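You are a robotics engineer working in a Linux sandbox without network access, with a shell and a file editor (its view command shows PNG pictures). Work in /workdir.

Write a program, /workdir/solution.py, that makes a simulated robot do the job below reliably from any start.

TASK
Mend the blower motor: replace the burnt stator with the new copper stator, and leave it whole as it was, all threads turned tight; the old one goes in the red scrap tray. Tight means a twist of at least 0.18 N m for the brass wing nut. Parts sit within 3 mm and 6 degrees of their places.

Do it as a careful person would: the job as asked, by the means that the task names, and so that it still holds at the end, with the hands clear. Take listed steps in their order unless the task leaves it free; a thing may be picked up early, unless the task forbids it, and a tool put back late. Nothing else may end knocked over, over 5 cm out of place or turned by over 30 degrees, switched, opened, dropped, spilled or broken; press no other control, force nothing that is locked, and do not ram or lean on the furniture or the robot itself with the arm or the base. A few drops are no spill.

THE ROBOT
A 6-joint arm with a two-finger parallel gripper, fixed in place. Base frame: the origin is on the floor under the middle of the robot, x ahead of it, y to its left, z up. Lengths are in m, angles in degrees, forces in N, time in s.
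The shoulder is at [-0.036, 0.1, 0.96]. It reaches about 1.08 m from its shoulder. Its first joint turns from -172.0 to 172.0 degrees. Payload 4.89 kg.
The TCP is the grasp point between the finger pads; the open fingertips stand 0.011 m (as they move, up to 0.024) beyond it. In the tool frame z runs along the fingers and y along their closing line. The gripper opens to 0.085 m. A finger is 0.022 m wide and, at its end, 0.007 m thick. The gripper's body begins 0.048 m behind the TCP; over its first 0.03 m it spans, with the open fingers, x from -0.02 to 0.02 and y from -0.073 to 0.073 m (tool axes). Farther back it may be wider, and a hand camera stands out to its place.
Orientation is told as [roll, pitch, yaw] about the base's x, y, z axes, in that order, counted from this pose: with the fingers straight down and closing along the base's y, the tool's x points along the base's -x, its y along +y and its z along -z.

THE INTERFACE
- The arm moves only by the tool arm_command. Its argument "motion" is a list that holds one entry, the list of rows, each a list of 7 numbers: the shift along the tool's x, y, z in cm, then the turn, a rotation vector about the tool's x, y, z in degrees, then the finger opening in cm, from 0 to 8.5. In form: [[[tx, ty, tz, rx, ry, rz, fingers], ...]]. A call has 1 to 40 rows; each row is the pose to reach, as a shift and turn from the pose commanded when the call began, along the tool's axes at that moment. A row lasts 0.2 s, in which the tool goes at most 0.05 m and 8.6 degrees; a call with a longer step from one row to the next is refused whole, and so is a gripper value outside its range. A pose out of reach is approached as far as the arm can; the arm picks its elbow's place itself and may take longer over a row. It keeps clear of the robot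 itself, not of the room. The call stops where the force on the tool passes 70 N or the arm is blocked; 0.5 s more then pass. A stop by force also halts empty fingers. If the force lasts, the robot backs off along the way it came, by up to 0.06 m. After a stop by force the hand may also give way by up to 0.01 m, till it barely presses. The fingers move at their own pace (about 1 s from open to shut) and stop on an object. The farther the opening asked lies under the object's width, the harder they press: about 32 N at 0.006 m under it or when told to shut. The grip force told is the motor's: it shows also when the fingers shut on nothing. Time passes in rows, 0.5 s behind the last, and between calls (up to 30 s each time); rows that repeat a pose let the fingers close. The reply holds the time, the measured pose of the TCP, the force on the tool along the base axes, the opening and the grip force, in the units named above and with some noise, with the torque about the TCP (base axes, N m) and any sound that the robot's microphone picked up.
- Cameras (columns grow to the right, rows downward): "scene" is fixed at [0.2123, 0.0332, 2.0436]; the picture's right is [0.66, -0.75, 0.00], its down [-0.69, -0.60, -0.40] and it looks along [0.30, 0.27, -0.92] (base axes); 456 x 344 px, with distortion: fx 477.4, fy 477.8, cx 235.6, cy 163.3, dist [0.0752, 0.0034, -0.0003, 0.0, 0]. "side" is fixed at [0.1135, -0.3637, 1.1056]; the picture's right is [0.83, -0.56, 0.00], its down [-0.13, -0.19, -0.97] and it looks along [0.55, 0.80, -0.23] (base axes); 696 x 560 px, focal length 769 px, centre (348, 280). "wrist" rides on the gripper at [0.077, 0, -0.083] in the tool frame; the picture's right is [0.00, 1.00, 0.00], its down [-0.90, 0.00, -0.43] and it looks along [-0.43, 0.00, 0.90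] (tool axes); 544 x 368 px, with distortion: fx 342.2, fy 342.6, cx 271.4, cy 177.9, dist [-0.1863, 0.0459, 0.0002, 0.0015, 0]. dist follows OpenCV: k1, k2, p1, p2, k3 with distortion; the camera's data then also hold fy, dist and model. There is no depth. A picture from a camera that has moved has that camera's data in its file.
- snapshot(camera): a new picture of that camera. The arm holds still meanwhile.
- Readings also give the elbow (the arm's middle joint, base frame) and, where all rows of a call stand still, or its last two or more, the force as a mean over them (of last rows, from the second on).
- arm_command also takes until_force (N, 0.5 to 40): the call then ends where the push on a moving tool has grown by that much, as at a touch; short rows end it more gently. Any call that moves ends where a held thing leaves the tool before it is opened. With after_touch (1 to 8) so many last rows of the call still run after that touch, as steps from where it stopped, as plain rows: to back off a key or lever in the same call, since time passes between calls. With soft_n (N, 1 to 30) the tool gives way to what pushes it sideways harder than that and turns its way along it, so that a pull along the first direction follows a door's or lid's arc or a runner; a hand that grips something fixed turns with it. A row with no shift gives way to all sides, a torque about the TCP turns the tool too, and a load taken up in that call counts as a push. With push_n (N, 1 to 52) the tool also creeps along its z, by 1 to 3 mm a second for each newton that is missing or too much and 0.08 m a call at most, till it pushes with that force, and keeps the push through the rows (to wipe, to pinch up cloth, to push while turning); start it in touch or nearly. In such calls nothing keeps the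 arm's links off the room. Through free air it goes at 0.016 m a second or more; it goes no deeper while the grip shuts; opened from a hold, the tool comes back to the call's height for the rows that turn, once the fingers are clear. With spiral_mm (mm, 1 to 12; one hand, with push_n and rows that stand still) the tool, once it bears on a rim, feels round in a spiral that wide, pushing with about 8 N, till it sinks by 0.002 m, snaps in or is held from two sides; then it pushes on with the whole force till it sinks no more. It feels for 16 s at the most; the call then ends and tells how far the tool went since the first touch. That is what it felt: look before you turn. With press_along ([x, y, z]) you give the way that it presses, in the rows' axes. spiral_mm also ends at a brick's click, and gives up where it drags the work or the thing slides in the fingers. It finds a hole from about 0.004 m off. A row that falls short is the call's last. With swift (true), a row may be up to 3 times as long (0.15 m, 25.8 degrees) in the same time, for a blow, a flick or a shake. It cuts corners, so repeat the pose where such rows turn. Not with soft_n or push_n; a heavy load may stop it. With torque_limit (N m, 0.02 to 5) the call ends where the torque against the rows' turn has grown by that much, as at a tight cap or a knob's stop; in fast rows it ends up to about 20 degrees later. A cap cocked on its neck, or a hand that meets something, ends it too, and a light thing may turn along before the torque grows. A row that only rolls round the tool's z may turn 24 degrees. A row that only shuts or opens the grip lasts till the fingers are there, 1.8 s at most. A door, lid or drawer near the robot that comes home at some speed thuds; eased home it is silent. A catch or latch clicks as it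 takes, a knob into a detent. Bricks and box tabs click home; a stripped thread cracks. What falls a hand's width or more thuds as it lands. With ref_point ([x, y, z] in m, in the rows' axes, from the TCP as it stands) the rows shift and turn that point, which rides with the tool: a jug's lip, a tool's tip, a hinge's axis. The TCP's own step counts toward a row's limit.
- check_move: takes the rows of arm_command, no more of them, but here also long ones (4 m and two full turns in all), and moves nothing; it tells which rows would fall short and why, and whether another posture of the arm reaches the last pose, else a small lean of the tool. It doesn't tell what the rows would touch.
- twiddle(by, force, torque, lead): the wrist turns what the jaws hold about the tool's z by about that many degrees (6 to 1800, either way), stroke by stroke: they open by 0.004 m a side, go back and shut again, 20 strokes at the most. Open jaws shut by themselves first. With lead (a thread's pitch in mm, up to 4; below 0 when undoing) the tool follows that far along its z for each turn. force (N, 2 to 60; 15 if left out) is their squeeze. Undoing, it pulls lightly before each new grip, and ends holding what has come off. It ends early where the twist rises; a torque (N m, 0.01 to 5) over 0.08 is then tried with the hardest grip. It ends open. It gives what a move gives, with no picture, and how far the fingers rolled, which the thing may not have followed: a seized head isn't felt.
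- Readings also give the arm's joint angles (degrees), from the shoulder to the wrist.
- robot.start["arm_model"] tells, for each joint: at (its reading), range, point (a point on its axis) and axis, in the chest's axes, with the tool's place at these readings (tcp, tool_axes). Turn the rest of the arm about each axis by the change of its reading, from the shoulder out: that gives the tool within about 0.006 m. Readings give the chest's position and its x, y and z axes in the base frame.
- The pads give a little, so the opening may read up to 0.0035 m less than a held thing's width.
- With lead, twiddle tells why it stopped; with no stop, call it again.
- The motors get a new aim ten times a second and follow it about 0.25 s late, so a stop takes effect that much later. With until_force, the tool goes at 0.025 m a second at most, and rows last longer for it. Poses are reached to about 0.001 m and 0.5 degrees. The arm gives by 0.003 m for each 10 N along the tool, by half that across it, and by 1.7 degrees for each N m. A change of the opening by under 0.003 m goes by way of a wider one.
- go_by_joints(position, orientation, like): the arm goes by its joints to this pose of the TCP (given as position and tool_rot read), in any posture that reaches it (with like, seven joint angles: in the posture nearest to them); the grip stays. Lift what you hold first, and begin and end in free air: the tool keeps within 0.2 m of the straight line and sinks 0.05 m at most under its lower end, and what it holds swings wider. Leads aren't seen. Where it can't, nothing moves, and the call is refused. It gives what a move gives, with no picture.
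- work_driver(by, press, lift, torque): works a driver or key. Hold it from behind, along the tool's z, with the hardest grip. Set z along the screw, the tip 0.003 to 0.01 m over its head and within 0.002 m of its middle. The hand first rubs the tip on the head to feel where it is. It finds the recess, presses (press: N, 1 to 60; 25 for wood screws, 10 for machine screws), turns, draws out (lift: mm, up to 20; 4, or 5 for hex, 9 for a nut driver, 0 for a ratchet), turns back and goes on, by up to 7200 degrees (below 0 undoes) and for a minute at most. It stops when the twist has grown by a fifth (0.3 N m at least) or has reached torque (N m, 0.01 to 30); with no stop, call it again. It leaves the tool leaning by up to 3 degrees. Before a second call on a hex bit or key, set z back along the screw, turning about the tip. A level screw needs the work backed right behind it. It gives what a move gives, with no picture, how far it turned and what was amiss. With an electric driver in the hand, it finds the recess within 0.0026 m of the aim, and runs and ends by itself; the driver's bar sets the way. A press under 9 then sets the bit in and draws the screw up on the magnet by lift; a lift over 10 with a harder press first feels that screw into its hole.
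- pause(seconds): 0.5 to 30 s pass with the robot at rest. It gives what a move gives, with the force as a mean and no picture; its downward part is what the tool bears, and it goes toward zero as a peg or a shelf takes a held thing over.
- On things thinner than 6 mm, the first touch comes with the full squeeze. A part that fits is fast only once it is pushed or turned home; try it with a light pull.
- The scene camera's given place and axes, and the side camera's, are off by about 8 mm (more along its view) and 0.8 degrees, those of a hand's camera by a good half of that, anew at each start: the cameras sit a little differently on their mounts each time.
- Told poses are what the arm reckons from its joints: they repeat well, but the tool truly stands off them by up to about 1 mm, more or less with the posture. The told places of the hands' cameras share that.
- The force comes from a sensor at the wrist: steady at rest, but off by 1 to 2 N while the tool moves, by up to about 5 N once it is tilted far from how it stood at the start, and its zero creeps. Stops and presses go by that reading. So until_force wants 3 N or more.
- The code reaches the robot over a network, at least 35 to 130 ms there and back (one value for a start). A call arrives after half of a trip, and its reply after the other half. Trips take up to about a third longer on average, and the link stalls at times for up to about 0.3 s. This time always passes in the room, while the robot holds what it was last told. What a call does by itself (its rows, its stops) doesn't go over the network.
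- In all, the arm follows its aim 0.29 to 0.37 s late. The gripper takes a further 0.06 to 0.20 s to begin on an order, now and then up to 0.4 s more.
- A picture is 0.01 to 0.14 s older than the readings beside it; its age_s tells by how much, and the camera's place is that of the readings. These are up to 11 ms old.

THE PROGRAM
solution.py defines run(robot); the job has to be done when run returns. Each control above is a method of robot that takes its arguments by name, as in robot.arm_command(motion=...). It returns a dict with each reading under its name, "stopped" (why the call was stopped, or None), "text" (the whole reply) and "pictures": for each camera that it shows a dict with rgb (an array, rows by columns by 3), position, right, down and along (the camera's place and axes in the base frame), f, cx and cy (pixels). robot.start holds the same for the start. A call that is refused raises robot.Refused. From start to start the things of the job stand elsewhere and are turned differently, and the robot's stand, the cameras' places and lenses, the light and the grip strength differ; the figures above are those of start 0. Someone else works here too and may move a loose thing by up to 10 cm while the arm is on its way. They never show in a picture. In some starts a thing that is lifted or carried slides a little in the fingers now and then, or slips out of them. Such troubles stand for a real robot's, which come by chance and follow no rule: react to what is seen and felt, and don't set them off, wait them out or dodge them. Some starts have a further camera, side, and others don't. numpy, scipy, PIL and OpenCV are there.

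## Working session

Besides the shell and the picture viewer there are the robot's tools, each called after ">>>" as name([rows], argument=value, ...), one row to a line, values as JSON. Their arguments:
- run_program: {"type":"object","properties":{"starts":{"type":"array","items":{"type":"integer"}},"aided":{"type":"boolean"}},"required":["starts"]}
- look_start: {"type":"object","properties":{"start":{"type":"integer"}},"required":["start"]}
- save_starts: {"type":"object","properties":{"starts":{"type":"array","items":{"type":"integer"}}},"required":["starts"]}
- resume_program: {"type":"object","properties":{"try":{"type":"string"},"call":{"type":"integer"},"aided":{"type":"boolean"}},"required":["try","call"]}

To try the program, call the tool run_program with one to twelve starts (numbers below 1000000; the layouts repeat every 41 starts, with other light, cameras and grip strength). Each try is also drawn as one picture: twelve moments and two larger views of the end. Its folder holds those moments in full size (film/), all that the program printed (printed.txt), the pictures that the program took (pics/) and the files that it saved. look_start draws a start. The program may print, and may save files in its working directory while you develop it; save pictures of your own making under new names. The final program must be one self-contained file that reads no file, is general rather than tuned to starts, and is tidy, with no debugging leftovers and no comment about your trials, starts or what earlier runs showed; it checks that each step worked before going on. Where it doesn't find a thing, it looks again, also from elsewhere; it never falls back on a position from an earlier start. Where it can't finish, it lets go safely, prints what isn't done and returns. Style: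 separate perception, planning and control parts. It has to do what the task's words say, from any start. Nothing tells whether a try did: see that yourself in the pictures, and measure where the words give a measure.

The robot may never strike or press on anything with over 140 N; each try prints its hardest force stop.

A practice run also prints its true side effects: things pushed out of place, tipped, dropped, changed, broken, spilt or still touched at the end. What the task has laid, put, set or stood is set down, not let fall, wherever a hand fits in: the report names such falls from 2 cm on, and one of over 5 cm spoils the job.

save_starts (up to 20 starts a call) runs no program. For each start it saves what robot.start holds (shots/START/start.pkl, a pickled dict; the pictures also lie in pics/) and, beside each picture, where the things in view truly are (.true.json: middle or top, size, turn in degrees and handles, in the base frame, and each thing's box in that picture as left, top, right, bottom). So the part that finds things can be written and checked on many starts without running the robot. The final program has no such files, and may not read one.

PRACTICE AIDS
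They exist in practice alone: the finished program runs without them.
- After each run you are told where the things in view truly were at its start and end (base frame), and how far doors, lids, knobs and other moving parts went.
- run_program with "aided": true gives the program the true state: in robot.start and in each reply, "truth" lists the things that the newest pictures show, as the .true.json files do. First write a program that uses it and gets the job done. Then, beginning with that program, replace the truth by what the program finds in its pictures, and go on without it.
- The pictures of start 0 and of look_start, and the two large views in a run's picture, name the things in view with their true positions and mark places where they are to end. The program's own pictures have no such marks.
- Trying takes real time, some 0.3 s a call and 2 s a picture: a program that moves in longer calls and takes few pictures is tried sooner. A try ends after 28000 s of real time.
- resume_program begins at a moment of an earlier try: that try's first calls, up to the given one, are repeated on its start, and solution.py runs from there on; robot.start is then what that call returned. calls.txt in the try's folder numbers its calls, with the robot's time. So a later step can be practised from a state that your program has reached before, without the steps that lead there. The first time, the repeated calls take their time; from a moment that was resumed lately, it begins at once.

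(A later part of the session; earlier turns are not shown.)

```bash
cd /workdir && cat src/p3_planning.py
```

```text
# ======================================================================================
# Planning: reach, clearance, grasps, parking places and paths
# ======================================================================================

FINGERS_DOWN = np.diag([-1.0, 1.0, -1.0])
ROLL_LIMIT = 165
ALL_ROUND = range(0, 360, 15)


def hand_pose(p, yaw, lean=(0, 0, 0)):
    """Fingers down, with the camera on the side opposite to `yaw`; then leant over."""
    return Pose(p, turn(lean) @ turn(yaw * Z) @ FINGERS_DOWN)


def tips_at(point, yaw, width, lean=(0, 0, 0)):
    """The hand's pose with its fingertips, shut on a width, at a point."""
    return hand_pose(point, yaw, lean).backed(fingertip(width))


def lean_and_yaw(hand):
    lean = swing(-Z, hand.axis)
    return lean, heading(-(turn(-lean) @ hand.R)[:, 0])


def read_pose(reply):
    axes = Rotation.from_euler("xyz", reply["tool_rot"], degrees=True).as_matrix()
    return Pose(reply["position"], axes @ FINGERS_DOWN)


class Kinematics:
    """The arm's geometry, read from its model."""

    def __init__(self, start):
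        model = start["arm_model"]
        point, axis = np.array(model["point"]), np.array(model["axis"])
        tcp = np.array(model["tcp"])

        def between(a, b):
            return np.linalg.norm(np.cross(point[b] - point[a], unit(axis[a])))

        self.base = np.r_[point[0, :2], point[1, 2]] + start["chest position"]
        self.span = between(1, 3) + between(3, 4)
        self.sideways = (point[6] - point[0]) @ axis[1]
        self.wrist = between(6, 5)
        self.tool = abs((tcp - point[5]) @ axis[6])
        self.camera = read_pose(start).inverse @ View(start["pictures"]["wrist"]).pose

    def swivel(self, p):
        """The first joint's angle with the wrist over a point."""
        offset = p - self.base
        return heading(offset) - math.degrees(
            math.asin(min(1, self.sideways / max(math.hypot(*offset[:2]), 1e-6))))

    def posture(self, hand):
        """Spare reach, the last joint's angle, and the middles of the wrist's housings."""
        third = hand.p - self.tool * hand.axis
        across = towards(self.swivel(third) + 90)
        back = unit(np.cross(across, hand.axis))
        second = third + self.wrist * back
        first = second - self.sideways * across
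        roll = math.degrees(math.atan2(np.cross(back, hand.R[:, 0]) @ hand.axis, back @ hand.R[:, 0]))
        return self.span - np.linalg.norm(first - self.base), roll, np.array([first, second, third])

    def reaches(self, hand, spare=0.002):
        left, roll, _ = self.posture(hand)
        return spare <= left < 0.5 and abs(roll) <= ROLL_LIMIT

    def outward(self, p):
        return unit((p - self.base) * (1, 1, 0))

    def within_reach(self, hand, spare=0.004):
        """The pose, drawn in towards the robot as far as its reach demands."""
        for _ in range(4):
            lack = spare - self.posture(hand)[0]
            if lack > 0:
                hand = hand.shifted(-1.05 * lack * self.outward(hand.p))
        return hand

    def viewpoint(self, target, distance, yaw=0.0, pitch=0.0):
        """A pose that has the hand camera look at a point; `yaw` counts from the way out to it."""
        yaw += heading(self.outward(target))
        hand = hand_pose((0, 0, 0), yaw, pitch * towards(yaw + 90))
        return self.within_reach(hand.shifted(target - hand @ self.camera @ (distance * Z)))

    def lean_to_reach(self, hand):
        """The least outward lean of the fingers that brings a pose within reach."""
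        lack = max(0.0, 0.001 - self.posture(hand)[0])
        return np.cross(self.outward(hand.p), Z) * math.degrees(lack / (self.tool + 0.03))

    def path(self, start, goal, pace, turn_pace=8.0):
        """Rows from one pose to another, eased at both ends; the wrist keeps off its stop."""
        (lean_a, yaw_a), (lean_b, yaw_b) = lean_and_yaw(start), lean_and_yaw(goal)
        swivel_a, swivel_b = (self.swivel(pose.p - self.tool * pose.axis) for pose in (start, goal))
        roll = wrap(swivel_b - swivel_a) + wrap(yaw_b - swivel_b) - wrap(yaw_a - swivel_a)
        length = max(np.linalg.norm(goal.p - start.p) / pace,
                     (abs(roll) + np.linalg.norm(lean_b - lean_a)) / turn_pace)
        count = math.ceil(length + 1.2) if length > 0.7 else 1
        speeds = np.minimum(1, 0.4 * np.minimum(np.arange(count) + 1, np.arange(count, 0, -1)))
        while speeds.sum() < length:
            speeds = np.insert(speeds, len(speeds) // 2, 1)
        return [hand_pose(start.p + s * (goal.p - start.p), yaw_a + s * roll,
                          lean_a + s * (lean_b - lean_a)) for s in np.cumsum(speeds) / speeds.sum()]


@lru_cache(maxsize=None)
def skin(shape):
    """Points on a shape's edges, a few millimetres apart."""
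    points = np.vstack([np.vstack([solid.corners, solid.edges[:, :3]]) for solid in shape.solids])
    return points[np.unique(np.round(points / 0.004), axis=0, return_index=True)[1]]


def gap(first, second, enough=0.03):
    """The least distance between two bodies, if it is under `enough`."""
    least = enough
    for a, b in ((first, second), (second, first)):
        points = a.pose @ skin(a.shape)
        points = points[np.linalg.norm(points - b.middle, axis=1) < b.shape.radius + enough]
        if len(points):
            least = min(least, b.distance(points).min())
    return least


@dataclass
class Grasp:
    """The hand's pose in a part's frame, the width it holds and its opening before."""
    hand: Pose
    width: float
    opening: float
    awkwardness: float = 0.0
    tolerance: float = 0.003
    keeps_tilt: bool = False


def tilt_when_set_down(hand):
    """The tilt at which a grasp can set its part down: upright, nearly so, or else on its side.

    Near the bench the fingers can lean only so far, and less if that brings the camera down.
    """
    lacking = max(0.0, 180 - hand.tilt - (40 if hand.R[2, 0] < 0 else 55))
    return lacking if lacking < 31 else max(lacking, 90)


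def grasps_from_above(height, width, opening, step):
    return [Grasp(tips_at(height * Z, yaw, width), width, opening) for yaw in range(0, 360, step)]


def grasps_round(height, width, opening, yaws, leans, depths, offsets=(0,)):
    """Grasps from all round level lines through a part's axis.

    The fingertips pass the line by one of the depths and stand aside by one of the offsets.
    A grasp is awkward if the line lies near the pads' edges or if it cannot right the part.
    """
    grasps = []
    for yaw, lean, passed, offset in itertools.product(yaws, leans, depths, offsets):
        hand = (hand_pose(height * Z, yaw, lean * towards(yaw + 90))
                @ Pose((offset, 0, passed - fingertip(width))))
        edginess = max(0.0, 0.006 - min(passed, FINGER_HALF - abs(offset)))
        grasps.append(Grasp(hand, width, opening, 2 + tilt_when_set_down(hand) / 22 + 400 * edginess))
    return grasps


def low_hand(point, yaw, lean, opening):
    """The hand's pose with its pads over a point and their lower corners at that point's height."""
    hand = hand_pose(point, yaw, lean * towards(yaw + 90))
    side = -math.copysign(FINGER_HALF, hand.R[2, 0])
    past = side * (1 - abs(lean) / 45) ** 2 * unit(hand.R[:, 0] * (1, 1, 0))
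    return hand.shifted(past - hand.R @ (side, 0, fingertip(opening)))


def nut_grasps(nut, floor):
    """Grasps of a wing nut, however it lies, with the fingertips at a given height.

    Held across its wings it can be righted. Pinched from another side it may swing round
    as the fingers close, and it is only moved.
    """
    corners, wings = nut.pose @ NUT.corners, nut.pose @ WING_ENDS
    hub = nut.pose @ (NUT_HUB / 2 * Z)
    if not nut.bottom - 0.004 < floor < nut.top - 0.003:
        return
    lines = [(yaw, hub, True) for yaw in ALL_ROUND if floor < hub[2] - 0.001]
    if wings[:, 2].min() > floor:
        lines += [(heading(wings[1] - wings[0]) + 90 * side, wings.mean(axis=0), False) for side in SIDES]
    for yaw, centre, pinch in lines:
        across = towards(yaw + 90)
        spread = (corners[corners[:, 2] > floor - 0.001] - centre) @ across
        width, middle = np.ptp(spread), centre + (spread.min() + spread.max()) / 2 * across
        for lean in np.arange(-45, 46, 15 if pinch else 7.5):
            hand = nut.pose.inverse @ low_hand(np.r_[middle[:2], floor], yaw, lean, width + 0.008)
            cost = 2 + (lean / 30) ** 2
            if pinch:
                yield Grasp(hand, width, width + 0.008, cost + 6 + 100 * width,
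                            tolerance=max(0.003, width - NUT_HUB + 0.001), keeps_tilt=True)
            elif tilt_when_set_down(hand) < 90:
                yield Grasp(hand, width, width + 0.008, cost + (tilt_when_set_down(hand) / 25) ** 2, 0.004)


def resting_hand(load, grasp, hand):
    """The hand's pose with its load standing at the origin; it keeps the yaw that it has now."""
    lean, yaw = lean_and_yaw(grasp.hand)
    lean = lean - unit(lean) * tilt_when_set_down(grasp.hand)
    down = hand_pose((0, 0, 0), yaw, lean).turned((lean_and_yaw(hand)[1] - yaw) * Z)
    down = Pose(R=hand.R) if grasp.keeps_tilt else down
    part = Body(load.shape, down @ load.pose)
    lowest = min(part.bottom, Body(hand_shape(round(grasp.width, 3)), down).bottom - 0.0012)
    return down.shifted(-np.r_[part.middle[:2], lowest])


WING_GRASPS = grasps_from_above(NUT_HUB + 0.001, WING_THICKNESS, 0.02, 180)
BOSS_GRASPS = grasps_from_above(SHIELD_FACE + 0.002, BOSS_WIDTH, 0.045, 15)
CORE_GRASPS = grasps_from_above(CORE_TOP - 0.0065, CORE_WIDTH, WIDEST, 15)
COIL_GRASPS = grasps_from_above(CORE_TOP + 0.002, COIL_WIDTH, 0.078, 15)
STATOR_GRASPS = (
    grasps_round(STATOR_HEIGHT / 2, CORE_WIDTH, WIDEST, ALL_ROUND, range(-135, 136, 15), (0.008, 0.002))
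    + [replace(grasp, awkwardness=3) for grasp in COIL_GRASPS])

# A part can be put in its place with a fitting grasp; a moving grasp only gets it to a better spot.
FITTING_GRASPS = {WING_NUT: WING_GRASPS, END_SHIELD: BOSS_GRASPS, NEW_STATOR: CORE_GRASPS,
                  OLD_STATOR: CORE_GRASPS + COIL_GRASPS}
MOVING_GRASPS = {
    WING_NUT: grasps_round(0.0135, WING_THICKNESS, 0.016, (0, 180), range(-45, 46, 15), (0.002, 0, -0.002)),
    END_SHIELD: grasps_round(0.035, BOSS_WIDTH, 0.04, ALL_ROUND, range(-60, 61, 10), (0.004, 0.001),
                             (0, -0.006, 0.006))
    + grasps_round(SHIELD_FACE / 2, SHIELD_WIDTH, WIDEST, (45, 60, 120, 135, 225, 240, 300, 315),
                   range(-175, 176, 7), (0.008,)),
    NEW_STATOR: STATOR_GRASPS, OLD_STATOR: STATOR_GRASPS}

TRAVEL_HEIGHT = 0.046
OVER_POSTS = 0.01
POSTS = np.array([(0, 0, SHAFT_TOP)] + [(side * STUD_SPACING, 0, STUD_TOP) for side in SIDES])
LEAFLET_FOOT = 0.148
LEAFLET_SLOPE = 0.43
LEAFLET = Shape([Slab([(LEAFLET_FOOT, 0), (0.32, 0), (0.32, 0.27), (LEAFLET_FOOT + 0.27 * LEAFLET_SLOPE, 0.27)],
                      Y, Z, -0.23, 0.23)])


class Workplace:
    """What is known of the bench and of the things on it."""

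    CELL = 0.005

    def __init__(self, kinematics, motor):
        self.kinematics, self.motor = kinematics, motor
        self.bodies = {"base": Body(BASE, motor), "leaflet": Body(LEAFLET, motor)}
        self.grid = level_grid(motor.p, 0.45, self.CELL)
        self.bare = np.zeros(self.grid.shape[:2], bool)
        self.seated, self.last_seen, self.tried = set(), {}, []
        for name in (*NUTS, "end shield", "old stator"):
            self.note_seated(name)

    @property
    def level(self):
        return self.motor.p[2]

    def seat(self, name):
        """A part's place on the motor."""
        if name in NUTS:
            return self.motor @ Pose((NUTS[name] * STUD_SPACING, 0, NUT_SEAT))
        return self.motor.raised(SHIELD_SEAT if name == "end shield" else STATOR_SEAT)

    def note(self, name, pose):
        """Notes a thing's pose; of two that look alike, the one nearer to what it was before."""
        before = self.last_seen.get(name)
        if before and KINDS[name].period and before.pose.R[:, 0] @ pose.R[:, 0] < 0:
            pose = pose @ Pose.standing((0, 0, 0), 180)
        self.bodies[name] = self.last_seen[name] = Body(KINDS[name].shape, pose)

    def note_seated(self, name):
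        self.note(name, self.seat(name))
        self.seated.add(name)

    def note_motor(self, motor):
        self.motor = motor
        self.grid[..., 2] = self.level
        self.bodies.update(base=Body(BASE, motor), leaflet=Body(LEAFLET, motor))
        for name in list(self.seated):
            self.note_seated(name)

    def note_pushed_leaflet(self, name):
        """The leaflet stands loose behind the motor; a part seen in its place has pushed it back."""
        body, pose = self.bodies[name], self.bodies["leaflet"].pose
        overlap = (pose.local(body.pose @ body.shape.corners) @ (Y - LEAFLET_SLOPE * Z)).max() - LEAFLET_FOOT
        self.bodies["leaflet"] = Body(LEAFLET, pose @ Pose(max(0.0, overlap) * Y))

    def forget(self, name):
        self.bodies.pop(name, None)
        self.seated.discard(name)

    def is_on_bench(self, name):
        return self.bodies[name].bottom < self.level + 0.0025

    def is_on_stud(self, name):
        pose, seat = self.bodies[name].pose, self.seat(name)
        return pose.tilt < 10 and apart(pose.p, seat.p) < 0.003 and abs(pose.p[2] - seat.p[2]) < 0.008

    def is_in_tray(self, name):
        body = self.bodies[name]
        local = self.bodies["tray"].pose.local(body.pose @ body.shape.corners)
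        return abs(local[:, :2]).max() < TRAY_HALF and local[:, 2].min() < TRAY_FLOOR + 0.004

    def posts_at(self, body):
        """The heights of the shaft and studs that a part may sit on."""
        return [top[2] for top in self.motor @ POSTS
                if apart(top, body.middle) < 0.03 and body.bottom > self.level + 0.02]

    def admits(self, body, doubt=0.006):
        """Whether a thing can be at a pose: over the bench, and not in the leaflet or its twin."""
        return (self.covers(body.middle, 0.04) and body.bottom > self.level - doubt
                and self.bodies["leaflet"].distance(body.middle) > -0.01
                and all(np.linalg.norm(body.middle - other.middle) > 0.016
                        for other in self.others() if other.shape is body.shape))

    def note_bare_bench(self, view):
        self.bare |= sample(bare_bench(view), view.project(self.grid)) > 0.5

    def covers(self, points, margin=0.0):
        """Whether points lie over the bench in front of the leaflet."""
        local = self.motor.local(points)
        return (abs(local[..., 0] - 0.02) < 0.35 + margin) & (abs(local[..., 1] + 0.03) < 0.175 + margin)

    def supports(self, view, pixel, others):
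        """The heights at which a thing seen at a pixel may rest."""
        rays = view.rays(pixel)
        hit = view.pose.p[2] + rays[0, 2] * depth(view, rays, others)[0]
        return [self.level, hit] if 0.002 < hit - self.level < SHAFT_TOP else [self.level]

    def others(self, *names):
        return [body for name, body in self.bodies.items() if name not in names]

    def clearance(self, hand, opening, without=(), load=None):
        """The least gap from the hand and its load to other things; below 0 on a collision."""
        body = Body(hand_shape(round(opening, 3)), hand)
        housings = self.kinematics.posture(hand)[2]
        floor = min((hand @ body.shape.corners)[:, 2].min(), housings[:, 2].min() - 0.08)
        if floor < self.level + 0.001:
            return floor - self.level - 0.001
        movers = [body] + ([Body(load.shape, hand @ load.pose)] if load else [])
        return min(min(other.distance(housings).min() - 0.07, *(gap(m, other) for m in movers))
                   for other in self.others(*without))

    def clear_way(self, start, goal, openings, load, margin):
        return all(self.kinematics.reaches(row, -0.001) and self.clearance(row, opening, (), load) >= margin
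                   for row in self.kinematics.path(start, goal, 0.012, 12) for opening in openings)

    def route(self, start, goal, openings, load=None):
        """The lowest way found between two poses that is clear at each of the openings, or None."""
        line = [start] + self.kinematics.path(start, goal, 0.005, 2)
        margin = min(0.008, *(self.clearance(end, opening, (), load) - 0.001
                              for end in (start, goal) for opening in openings))
        ways = [[]]
        for lift in (0, 0.02, 0.045, 0.075, 0.11, 0.15):
            height = max(start.p[2], goal.p[2]) + lift
            for shares in ([0.5], [0.25], [0.75], [0], [1], [0, 0.6], [0.4, 1], [0, 1]):
                stops = [line[round(share * (len(line) - 1))] for share in shares]
                ways.append([self.kinematics.within_reach(stop.raised(height - stop.p[2]), 0.001)
                             for stop in stops])
        for way in ways:
            poses = [start, *way, goal]
            if all(self.clear_way(a, b, openings, load, margin) for a, b in zip(poses, poses[1:])):
                return poses[1:]
        return None

    def way_over_the_top(self, start, goal):
        height = max(start.p[2], goal.p[2], self.level + 0.22)
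        return [self.kinematics.within_reach(end.raised(height - end.p[2]))
                for end in (start, goal)] + [goal]

    def viewpoint(self, target, distance, yaw=0.0, pitch=0.0):
        """A pose to look at a point from; farther off or turned if the hand needs the room."""
        for more in np.arange(0, 0.3, 0.03):
            for aside in (0, 30, -30, 60, -60):
                hand = self.kinematics.viewpoint(target, distance + more, yaw + aside, pitch)
                if self.kinematics.reaches(hand) and self.clearance(hand, WIDEST) > 0.015:
                    return hand
        return self.kinematics.viewpoint(self.motor.p, 0.42)

    def close_views(self, name):
        """Two poses from which the camera sees as much as it can of a thing, from different sides."""
        body, options = self.bodies[name], []
        for yaw in (45, -45, 0, 90, -90, 135, -135):
            hand = self.viewpoint(body.middle, 0.16 + 1.2 * body.shape.radius, yaw)
            eye = (hand @ self.kinematics.camera).p
            rays = body.pose @ skin(body.shape) - eye
            blocked = np.min([other.hits(eye, unit(rays)).min(axis=0) for other in self.others(name)], 0)
            hidden = np.mean(blocked < np.linalg.norm(rays, axis=1) - 0.004)
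            options.append((hidden + abs(abs(yaw) - 45) / 900, unit(body.middle - eye), hand))
        first, second = min(itertools.combinations(options, 2), key=lambda pair: (
            pair[0][0] + pair[1][0] + 3 * max(0.0, 0.5 - np.linalg.norm(pair[0][1] - pair[1][1]))))
        return first[2], second[2]

    def search_views(self, name):
        """Targets, distances and sides to look from for a thing that is not where it was."""
        if name in self.last_seen:
            yield self.last_seen[name].middle * (1, 1, 0) + (self.level + 0.02) * Z, 0.33, 0
        for yaw in (0, 70, -70):
            for x, y in ((0, -0.02), (0.18, -0.04), (-0.16, -0.04)):
                yield self.motor @ (x, y, 0.02), 0.34, yaw

    def hover(self, hand, body):
        """The pose from which the hand comes straight in to a grasp."""
        top = max(self.level + TRAVEL_HEIGHT, body.top, *self.posts_at(body))
        return hand.backed((top + 0.008 - (hand.p + 0.012 * hand.axis)[2]) / max(-hand.axis[2], 0.6))

    def choose_grasp(self, name, grasps):
        """The handiest grasp that the arm reaches and that leaves room round the hand, or None."""
        body, options = self.bodies[name], []
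        for grasp in grasps:
            hand = body.pose @ grasp.hand
            lean = 180 - hand.tilt
            if lean < 60 and self.kinematics.reaches(hand):
                roll = abs(self.kinematics.posture(hand)[1])
                tries = sum(angle_between(hand, old) < 12 for old in self.tried if apart(old.p, hand.p) < 0.02)
                options.append((grasp.awkwardness + lean / 40 + roll / 120 + 3 * tries, grasp, hand))
        best, least = None, np.inf
        for cost, grasp, hand in sorted(options, key=lambda option: option[0]):
            if cost >= least:
                break
            hover = self.hover(hand, body)
            if (self.kinematics.reaches(hover, 0)
                    and gap(Body(hand_shape(round(grasp.width + 0.003, 3)), hand), body) > 0.0003):
                room = min(self.clearance(end, grasp.opening, [name]) for end in (hand, hover))
                cost += 200 * max(0.0, 0.008 - room)
                if room > 0 and cost < least:
                    best, least = grasp, cost
        return best

    def fitting_grasp(self, name):
        return self.choose_grasp(name, FITTING_GRASPS[KINDS[name]])

    def moving_grasp(self, name):
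        body, grasps = self.bodies[name], list(MOVING_GRASPS[KINDS[name]])
        if name in NUTS:
            for support in (self.level, self.level + PLATE_TOP, body.bottom + 0.001):
                grasps += nut_grasps(body, support + 0.0011)
        return self.choose_grasp(name, grasps)

    def open_spots(self, radius, without=()):
        """Points with bare bench all round, and how far that reaches."""
        room = cv2.distanceTransform(np.uint8(self.bare), cv2.DIST_L2, 5)[::2, ::2] * self.CELL
        spots, room = self.grid[::2, ::2][room > radius], room[room > radius]
        for body in self.others(*without):
            room = np.minimum(room, body.distance(spots + 0.006 * Z))
        return spots[room > radius], room[room > radius]

    def parking_place(self, load, grasp, hand):
        """The hand's pose for standing its load as upright as it can, near by and out of the way.

        A part that is laid on its side is turned so that it would roll along the bench's edge.
        """
        radius = np.linalg.norm(load.shape.corners[:, :2], axis=1).max()
        spots, room = self.open_spots(radius + 0.012)
        cost = apart(spots, hand @ load.middle) + 2 * np.maximum(0, radius + 0.045 - room)
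        cost += 2 * np.maximum(0, self.motor.local(spots)[:, 1])
        for name in {"tray", "new stator"} & (self.bodies.keys() - self.seated):
            way = self.bodies[name].pose.p - self.motor.p
            share = np.clip((spots - self.motor.p) @ way / (way @ way), 0, 1)
            cost += np.maximum(0, radius + 0.07 - apart(spots, self.motor.p + np.outer(share, way)))
        down = resting_hand(load, grasp, hand)
        rolling = np.cross((down @ load.pose).axis, Z)
        yaws = sorted(range(-180, 180, 30),
                      key=lambda yaw: abs(yaw) + 400 * abs(turn(yaw * Z) @ rolling @ self.motor.R[:, 1]))
        for spot in spots[np.argsort(cost)]:
            for yaw in yaws:
                goal = Pose.standing(spot, yaw) @ down
                top = (goal @ load.pose).axis
                regrasp = hand_pose(spot + (0.06 - 0.02 * top[2]) * Z, heading(spot), 40 * np.cross(Z, top))
                if self.is_handy(goal, grasp.opening, 0.004) and self.is_handy(regrasp, grasp.opening, 0.012):
                    return goal
        return None

    def is_handy(self, hand, opening, spare):
        """Whether the hand comes in to a pose with reach and room to spare."""
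        return (all(self.kinematics.reaches(pose, spare) for pose in (hand, hand.backed(0.07)))
                and self.clearance(hand, opening) > 0.012)

    def placing(self, load, places, opening, without=()):
        """The hand's pose that puts its load at the handiest of several places, or None."""
        def cost(hand):
            room = min(0.008, self.clearance(hand, opening, without))
            return abs(self.kinematics.posture(hand)[1]) / 90 - 150 * room if room > 0 else np.inf

        hands = [place @ load.pose.inverse for place in places]
        hands = [hand for hand in hands if self.kinematics.reaches(hand) and cost(hand) < np.inf]
        return min(hands, key=cost, default=None)
```

```bash
cd /workdir && cat src/p1_shapes.py
```

```text
"""Mends the blower motor: nuts and end shield off, stators swapped, shield on, nuts tight.

The file has five parts: shapes, perception, planning, control and the job.
Lengths are in metres, angles in degrees, forces in newtons.
"""
import itertools
import math
from contextlib import suppress
from dataclasses import dataclass, replace
from functools import lru_cache, partial
from operator import attrgetter, itemgetter

import cv2
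import numpy as np
from scipy.ndimage import uniform_filter1d
from scipy.optimize import least_squares
from scipy.spatial.transform import Rotation

# ======================================================================================
# Shapes: poses, solids, and the dimensions of the motor's parts and of the hand
# ======================================================================================

X, Y, Z = np.eye(3)


def unit(vectors):
    return vectors / np.maximum(np.linalg.norm(vectors, axis=-1, keepdims=True), 1e-12)


def apart(first, second):
    """The level distance between points."""
    return np.linalg.norm((first - second)[..., :2], axis=-1)


def wrap(angle, period=360.0):
    return (angle + period / 2) % period - period / 2


def heading(vector):
    return math.degrees(math.atan2(vector[1], vector[0]))


def towards(angle):
    return np.array([math.cos(math.radians(angle)), math.sin(math.radians(angle)), 0.0])


def turn(vector):
    """The matrix of a rotation vector given in degrees."""
    return cv2.Rodrigues(np.radians(np.asarray(vector, float)))[0]


def turn_vector(matrix):
    return Rotation.from_matrix(matrix).as_rotvec(degrees=True)


def swing(start, end):
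    """The rotation vector of the shortest turn from one direction to another."""
    axis = np.cross(start, end)
    return unit(axis) * math.degrees(math.atan2(np.linalg.norm(axis), start @ end))


class Pose:
    def __init__(self, p=(0, 0, 0), R=np.eye(3)):
        self.p, self.R = np.array(p, float), np.array(R, float)

    @staticmethod
    def standing(p, yaw):
        return Pose(p, turn(yaw * Z))

    def __matmul__(self, other):
        if isinstance(other, Pose):
            return Pose(self @ other.p, self.R @ other.R)
        return np.asarray(other) @ self.R.T + self.p

    def local(self, points):
        return (points - self.p) @ self.R

    def shifted(self, shift):
        return Pose(self.p + shift, self.R)

    def raised(self, height):
        return self.shifted(height * Z)

    def backed(self, distance):
        return self.shifted(-distance * self.axis)

    def turned(self, vector):
        return Pose(self.p, turn(vector) @ self.R)

    @property
    def inverse(self):
        return Pose(-self.p @ self.R, self.R.T)

    @property
    def axis(self):
        return self.R[:, 2]

    @property
    def tilt(self):
        return math.degrees(math.acos(np.clip(self.R[2, 2], -1, 1)))

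    @property
    def yaw(self):
        return heading(self.R[:, 0])


def angle_between(first, second):
    return np.linalg.norm(turn_vector(first.R.T @ second.R))


def circle(radius, z, centre=(0, 0), step=0.002):
    """Points on a level circle, with their tangents."""
    angles = np.linspace(0, 2 * np.pi, int(np.clip(2 * np.pi * radius / step, 12, 72)), False)
    cos, sin, zero = np.cos(angles), np.sin(angles), 0 * angles
    return np.c_[centre[0] + radius * cos, centre[1] + radius * sin, zero + z, -sin, cos, zero]


def segment(start, end, step=0.0015):
    """Points along a line, with their tangents."""
    count = int(np.clip(np.linalg.norm(end - start) / step, 2, 16))
    points = start + np.outer((np.arange(count) + 0.5) / count, end - start)
    return np.c_[points, np.tile(unit(end - start), (count, 1))]


class Drum:
    """An upright cylinder, hollow if it has a bore; with bevelled ends it looks shorter."""

    def __init__(self, radius, low, high, bore=0.0, centre=(0, 0), bevel=0.0):
        self.radius, self.low, self.high, self.bore = radius, low, high, bore
        self.centre = np.array(centre, float)
        self.rims = low + bevel, high - bevel
        self.edges = np.vstack([circle(r, z, centre) for r in (radius, bore) if r for z in self.rims])
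        self.corners = np.vstack([circle(radius - bevel, z, centre) for z in (low, high)])[:, :3]

    def distance(self, points):
        r = np.hypot(points[..., 0] - self.centre[0], points[..., 1] - self.centre[1])
        side = np.maximum(r - self.radius, self.bore - r) if self.bore else r - self.radius
        return np.maximum(side, np.maximum(self.low - points[..., 2], points[..., 2] - self.high))

    def hit(self, eye, rays):
        """How far each ray goes before it meets the solid."""
        offset = eye[:2] - self.centre
        a = rays[:, 0] ** 2 + rays[:, 1] ** 2 + 1e-12
        b = rays[:, :2] @ offset / a

        def within(radius):
            square = b * b - (offset @ offset - radius ** 2) / a
            half = np.where(square > 0, np.sqrt(abs(square)), -1.0)
            return -b - half, -b + half

        low, high = ((z - eye[2]) / (rays[:, 2] + 1e-12) for z in self.rims)
        enter, leave = within(self.radius)
        enter = np.maximum(enter, np.minimum(low, high))
        leave = np.minimum(leave, np.maximum(low, high))
        if self.bore:
            into, out = within(self.bore)
            enter = np.where((into < enter) & (enter < out), out, enter)
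        return np.where((0 < enter) & (enter < leave), enter, np.inf)

    def outline(self, eye):
        offset = eye[:2] - self.centre
        if np.linalg.norm(offset) <= self.radius:
            return self.edges
        spread = math.degrees(math.acos(self.radius / np.linalg.norm(offset)))
        feet = [np.r_[self.centre, 0] + self.radius * towards(heading(offset) + side * spread)
                for side in (-1, 1)]
        return np.vstack([self.edges] + [segment(*(foot + z * Z for z in self.rims)) for foot in feet])


class Slab:
    """A convex polygon in the plane of two axes, extruded along the third."""

    def __init__(self, polygon, first, second, low, high):
        normal = np.abs(np.cross(first, second))
        base = np.array(polygon) @ np.array([first, second])
        following = np.roll(base, -1, axis=0)
        self.corners = np.vstack([base + low * normal, base + high * normal])
        outward = unit(np.cross(following - base, normal))
        outward *= np.sign(np.sum(outward * (base - base.mean(axis=0)), axis=1))[:, None]
        self.normals = np.vstack([outward, -normal, normal])
        self.offsets = np.r_[np.sum(outward * base, axis=1), -low, high]
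        self.edges = np.vstack(
            [segment(a + level * normal, b + level * normal)
             for a, b in zip(base, following) for level in (low, high)]
            + [segment(a + low * normal, a + high * normal) for a in base])

    def distance(self, points):
        return (points @ self.normals.T - self.offsets).max(axis=-1)

    def hit(self, eye, rays):
        slopes = self.normals @ rays.T + 1e-12
        lengths = (self.offsets - self.normals @ eye)[:, None] / slopes
        enter = np.where(slopes < 0, lengths, -np.inf).max(axis=0)
        leave = np.where(slopes > 0, lengths, np.inf).min(axis=0)
        return np.where((0 < enter) & (enter < leave), enter, np.inf)

    def outline(self, eye):
        return self.edges


def box(xs, ys, zs):
    return Slab([(xs[0], ys[0]), (xs[1], ys[0]), (xs[1], ys[1]), (xs[0], ys[1])], X, Y, *zs)


class Shape:
    """Solids in one frame; if it has marks, these are the lines it is recognised by."""

    def __init__(self, solids, marks=()):
        self.solids, self.marks = list(solids), list(marks)
        self.corners = np.vstack([solid.corners for solid in self.solids])
        self.middle = (self.corners.min(axis=0) + self.corners.max(axis=0)) / 2
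        self.radius = np.linalg.norm(self.corners - self.middle, axis=1).max()

    def distance(self, points):
        return np.min([solid.distance(points) for solid in self.solids], axis=0)

    def outline(self, eye):
        return np.vstack(self.marks or [solid.outline(eye) for solid in self.solids])


@dataclass
class Body:
    """A shape at a pose."""
    shape: Shape
    pose: Pose

    @property
    def middle(self):
        return self.pose @ self.shape.middle

    @property
    def bottom(self):
        return (self.pose @ self.shape.corners)[:, 2].min()

    @property
    def top(self):
        return (self.pose @ self.shape.corners)[:, 2].max()

    def distance(self, points):
        return self.shape.distance(self.pose.local(points))

    def moved(self, shift, vector):
        """Its pose after a shift and a turn about its middle."""
        pose = self.pose.turned(vector)
        return pose.shifted(self.middle + shift - pose @ self.shape.middle)

    def hits(self, eye, rays):
        """How far each ray goes before it meets each of the solids."""
        eye, rays = self.pose.local(eye), rays @ self.pose.R
        return np.array([solid.hit(eye, rays) for solid in self.shape.solids])


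# The motor's frame has its origin on the bench under the shaft, and x along the two studs.
PLATE_TOP = 0.008
HOUSING_TOP = 0.0595
STATOR_SEAT = 0.043
SHIELD_SEAT = 0.067
NUT_SEAT = 0.094
STUD_TOP = 0.106
SHAFT_TOP = 0.134
STUD_SPACING = 0.047
THREAD_LENGTH = 0.0048
THREAD_PITCH = 0.0008
SIDES = (1, -1)

# The frame of a loose part has its origin in the middle of its underside.
NUT_HUB = 0.009
NUT_HEIGHT = 0.017
WING_ENDS = np.array([(side * 0.015, 0, 0.015) for side in SIDES])
WING_THICKNESS = 0.0032
SHIELD_WIDTH = 0.0804
LUG = 0.009
LUG_UNDERSIDE = 0.021
SHIELD_FACE = 0.027
SHIELD_HEIGHT = 0.039
BOSS_WIDTH = 0.022
VENT_RADIUS = 0.004
VENTS = np.array([0.025 * towards(22.5 + 45 * k) + SHIELD_FACE * Z for k in range(8)])
CORE_TOP = 0.030
CORE_WIDTH = 0.073
COIL_WIDTH = 0.062
STATOR_HEIGHT = 0.038
TRAY_HALF = 0.0625
TRAY_FLOOR = 0.004
TRAY_RIM = 0.028


def lug_marks(side, z):
    """The hole and the two long edges of one of the shield's lugs."""
    return [circle(0.003, z, (side * STUD_SPACING, 0))] + [
        segment(np.array([side * 0.041, y, z]), np.array([side * 0.053, y, z])) for y in (-LUG, LUG)]


WING = [(0.005, 0.001), (0.0128, 0.0048), (0.015, 0.015), (0.0105, 0.017), (0.005, 0.008)]
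NUT = Shape([Drum(0.0065, 0, NUT_HUB, bore=0.0027)]
            + [Slab(WING, side * X, Z, -WING_THICKNESS / 2, WING_THICKNESS / 2) for side in SIDES])
SHIELD = Shape([Drum(SHIELD_WIDTH / 2, 0, LUG_UNDERSIDE, bore=0.037),
                Drum(SHIELD_WIDTH / 2, LUG_UNDERSIDE, SHIELD_FACE),
                Drum(BOSS_WIDTH / 2, 0.017, SHIELD_HEIGHT),
                box((-0.057, 0.057), (-LUG, LUG), (LUG_UNDERSIDE, SHIELD_FACE))],
               [circle(VENT_RADIUS, SHIELD_FACE, vent, 0.001) for vent in VENTS]
               + [circle(SHIELD_WIDTH / 2, z) for z in (0, SHIELD_FACE)] + [circle(0.0325, 0.008)]
               + [circle(BOSS_WIDTH / 2, z) for z in (0.017, SHIELD_HEIGHT)]
               + [mark for side in SIDES for z in (LUG_UNDERSIDE, SHIELD_FACE)
                  for mark in lug_marks(side, z)])
STATOR = Shape([Drum(CORE_WIDTH / 2, STATOR_HEIGHT - CORE_TOP, CORE_TOP, bore=0.022, bevel=0.001),
                Drum(COIL_WIDTH / 2, 0, STATOR_HEIGHT, bore=0.024, bevel=0.0035)])
TRAY = Shape([box((-TRAY_HALF, TRAY_HALF), (-TRAY_HALF, TRAY_HALF), (0, TRAY_FLOOR))]
             + [Slab([(0.06, -TRAY_HALF), (TRAY_HALF, -TRAY_HALF), (TRAY_HALF, TRAY_HALF),
                      (0.06, TRAY_HALF)], side * a, b, 0, TRAY_RIM)
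                for side in SIDES for a, b in ((X, Y), (Y, X))],
             [segment(*(side * half * a + end * 0.052 * b + TRAY_RIM * Z for end in SIDES))
              for side in SIDES for a, b in ((X, Y), (Y, X)) for half in (0.06, TRAY_HALF)])
SCREWS = np.array([(0.07 * a, 0.05 * b, 0.0092) for a in SIDES for b in SIDES])
BASE = Shape([box((-0.0795, 0.0795), (-0.0595, 0.0595), (0, PLATE_TOP)),
              Drum(0.044, PLATE_TOP, 0.028), Drum(0.0402, 0.028, HOUSING_TOP),
              Drum(0.0215, HOUSING_TOP, 0.072), Drum(0.0075, 0.072, 0.083),
              Drum(0.004, 0.072, SHAFT_TOP), box((-0.055, 0.055), (-0.008, 0.008), (0.032, 0.042))]
             + [Drum(0.0025, 0.042, STUD_TOP, centre=(side * STUD_SPACING, 0)) for side in SIDES],
             [circle(0.0042, screw[2], screw, 0.001) for screw in SCREWS])
CLOSED_MOTOR = Shape(
    BASE.solids + [Drum(0.0402, HOUSING_TOP, NUT_SEAT), Drum(0.0115, NUT_SEAT, 0.1065)]
    + [box((side * 0.032, side * 0.062), (-0.008, 0.008), (0.088, 0.111)) for side in SIDES],
    BASE.marks + [circle(VENT_RADIUS, NUT_SEAT, vent, 0.001) for vent in VENTS]
    + [circle(0.0402, NUT_SEAT)])


@dataclass(frozen=True)
class Kind:
    """How a loose thing looks, and how it may lie: tilted, and spun about its own axis."""
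    shape: Shape
    tone: str
    tinted: tuple
    period: float
    least_edges: float
    tilts: tuple = ()
    spins: tuple = (0,)


WING_NUT = Kind(NUT, "brass", (0, 1, 2), 180, 0.35, (30, 60, 90, 121, 150), (0, 90))
END_SHIELD = Kind(SHIELD, "steel", (0, 1, 2, 3), 180, 0.42, (20, 45, 70, 90, 120, 155, 180),
                  (0, 45, 90, 135))
NEW_STATOR = Kind(STATOR, "copper", (1,), 0, 0.3, (12, 25, 45, 70, 90))
OLD_STATOR = Kind(STATOR, "burnt", (0, 1), 0, 0.25, (12, 25, 45, 70, 90))
SCRAP_TRAY = Kind(TRAY, "red", (0, 1, 2, 3, 4), 90, 0.3)
NUTS = {"right nut": 1, "left nut": -1}
KINDS = {"right nut": WING_NUT, "left nut": WING_NUT, "end shield": END_SHIELD,
         "old stator": OLD_STATOR, "new stator": NEW_STATOR, "tray": SCRAP_TRAY}

FINGER_HALF = 0.011
PALM = 0.048
WIDEST = 0.085


def fingertip(opening):
    """How far the fingertips stand beyond the TCP: they swing forward as they close."""
    return math.sqrt(0.0575 ** 2 - (0.037 - (WIDEST - opening) / 2) ** 2) - 0.033


@lru_cache(maxsize=None)
def hand_shape(opening):
    """Fingers, linkage, body and camera, in the tool frame."""
    inner, tip = opening / 2, fingertip(opening)
    pad = [(inner, tip), (inner + 0.007, tip), (inner + 0.008, tip - 0.038), (inner, tip - 0.038)]
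    back = [(inner + 0.007, tip - 0.012), (inner + 0.014, tip - 0.018),
            (inner + 0.018, tip - 0.04), (inner + 0.007, tip - 0.04)]
    link = [(inner + 0.002, tip - 0.038), (inner + 0.026, tip - 0.038),
            (0.064 + opening / 9, -0.066), (0.06, -0.095), (0.008, -0.095), (0.008, -0.075)]
    solids = [Slab(polygon, side * Y, Z, -half, half) for side in SIDES
              for polygon, half in ((pad, FINGER_HALF), (back, FINGER_HALF), (link, 0.02))]
    return Shape(solids + [box((-0.02, 0.02), (-0.03, 0.03), (-0.08, -PALM)),
                           Drum(0.042, -0.2, -0.075),
                           box((-0.062, -0.03), (-0.02, 0.02), (-0.115, -0.075)),
                           box((0.04, 0.105), (-0.024, 0.024), (-0.12, -0.09)),
                           box((0.06, 0.1), (-0.024, 0.024), (-0.1, -0.074))])
```

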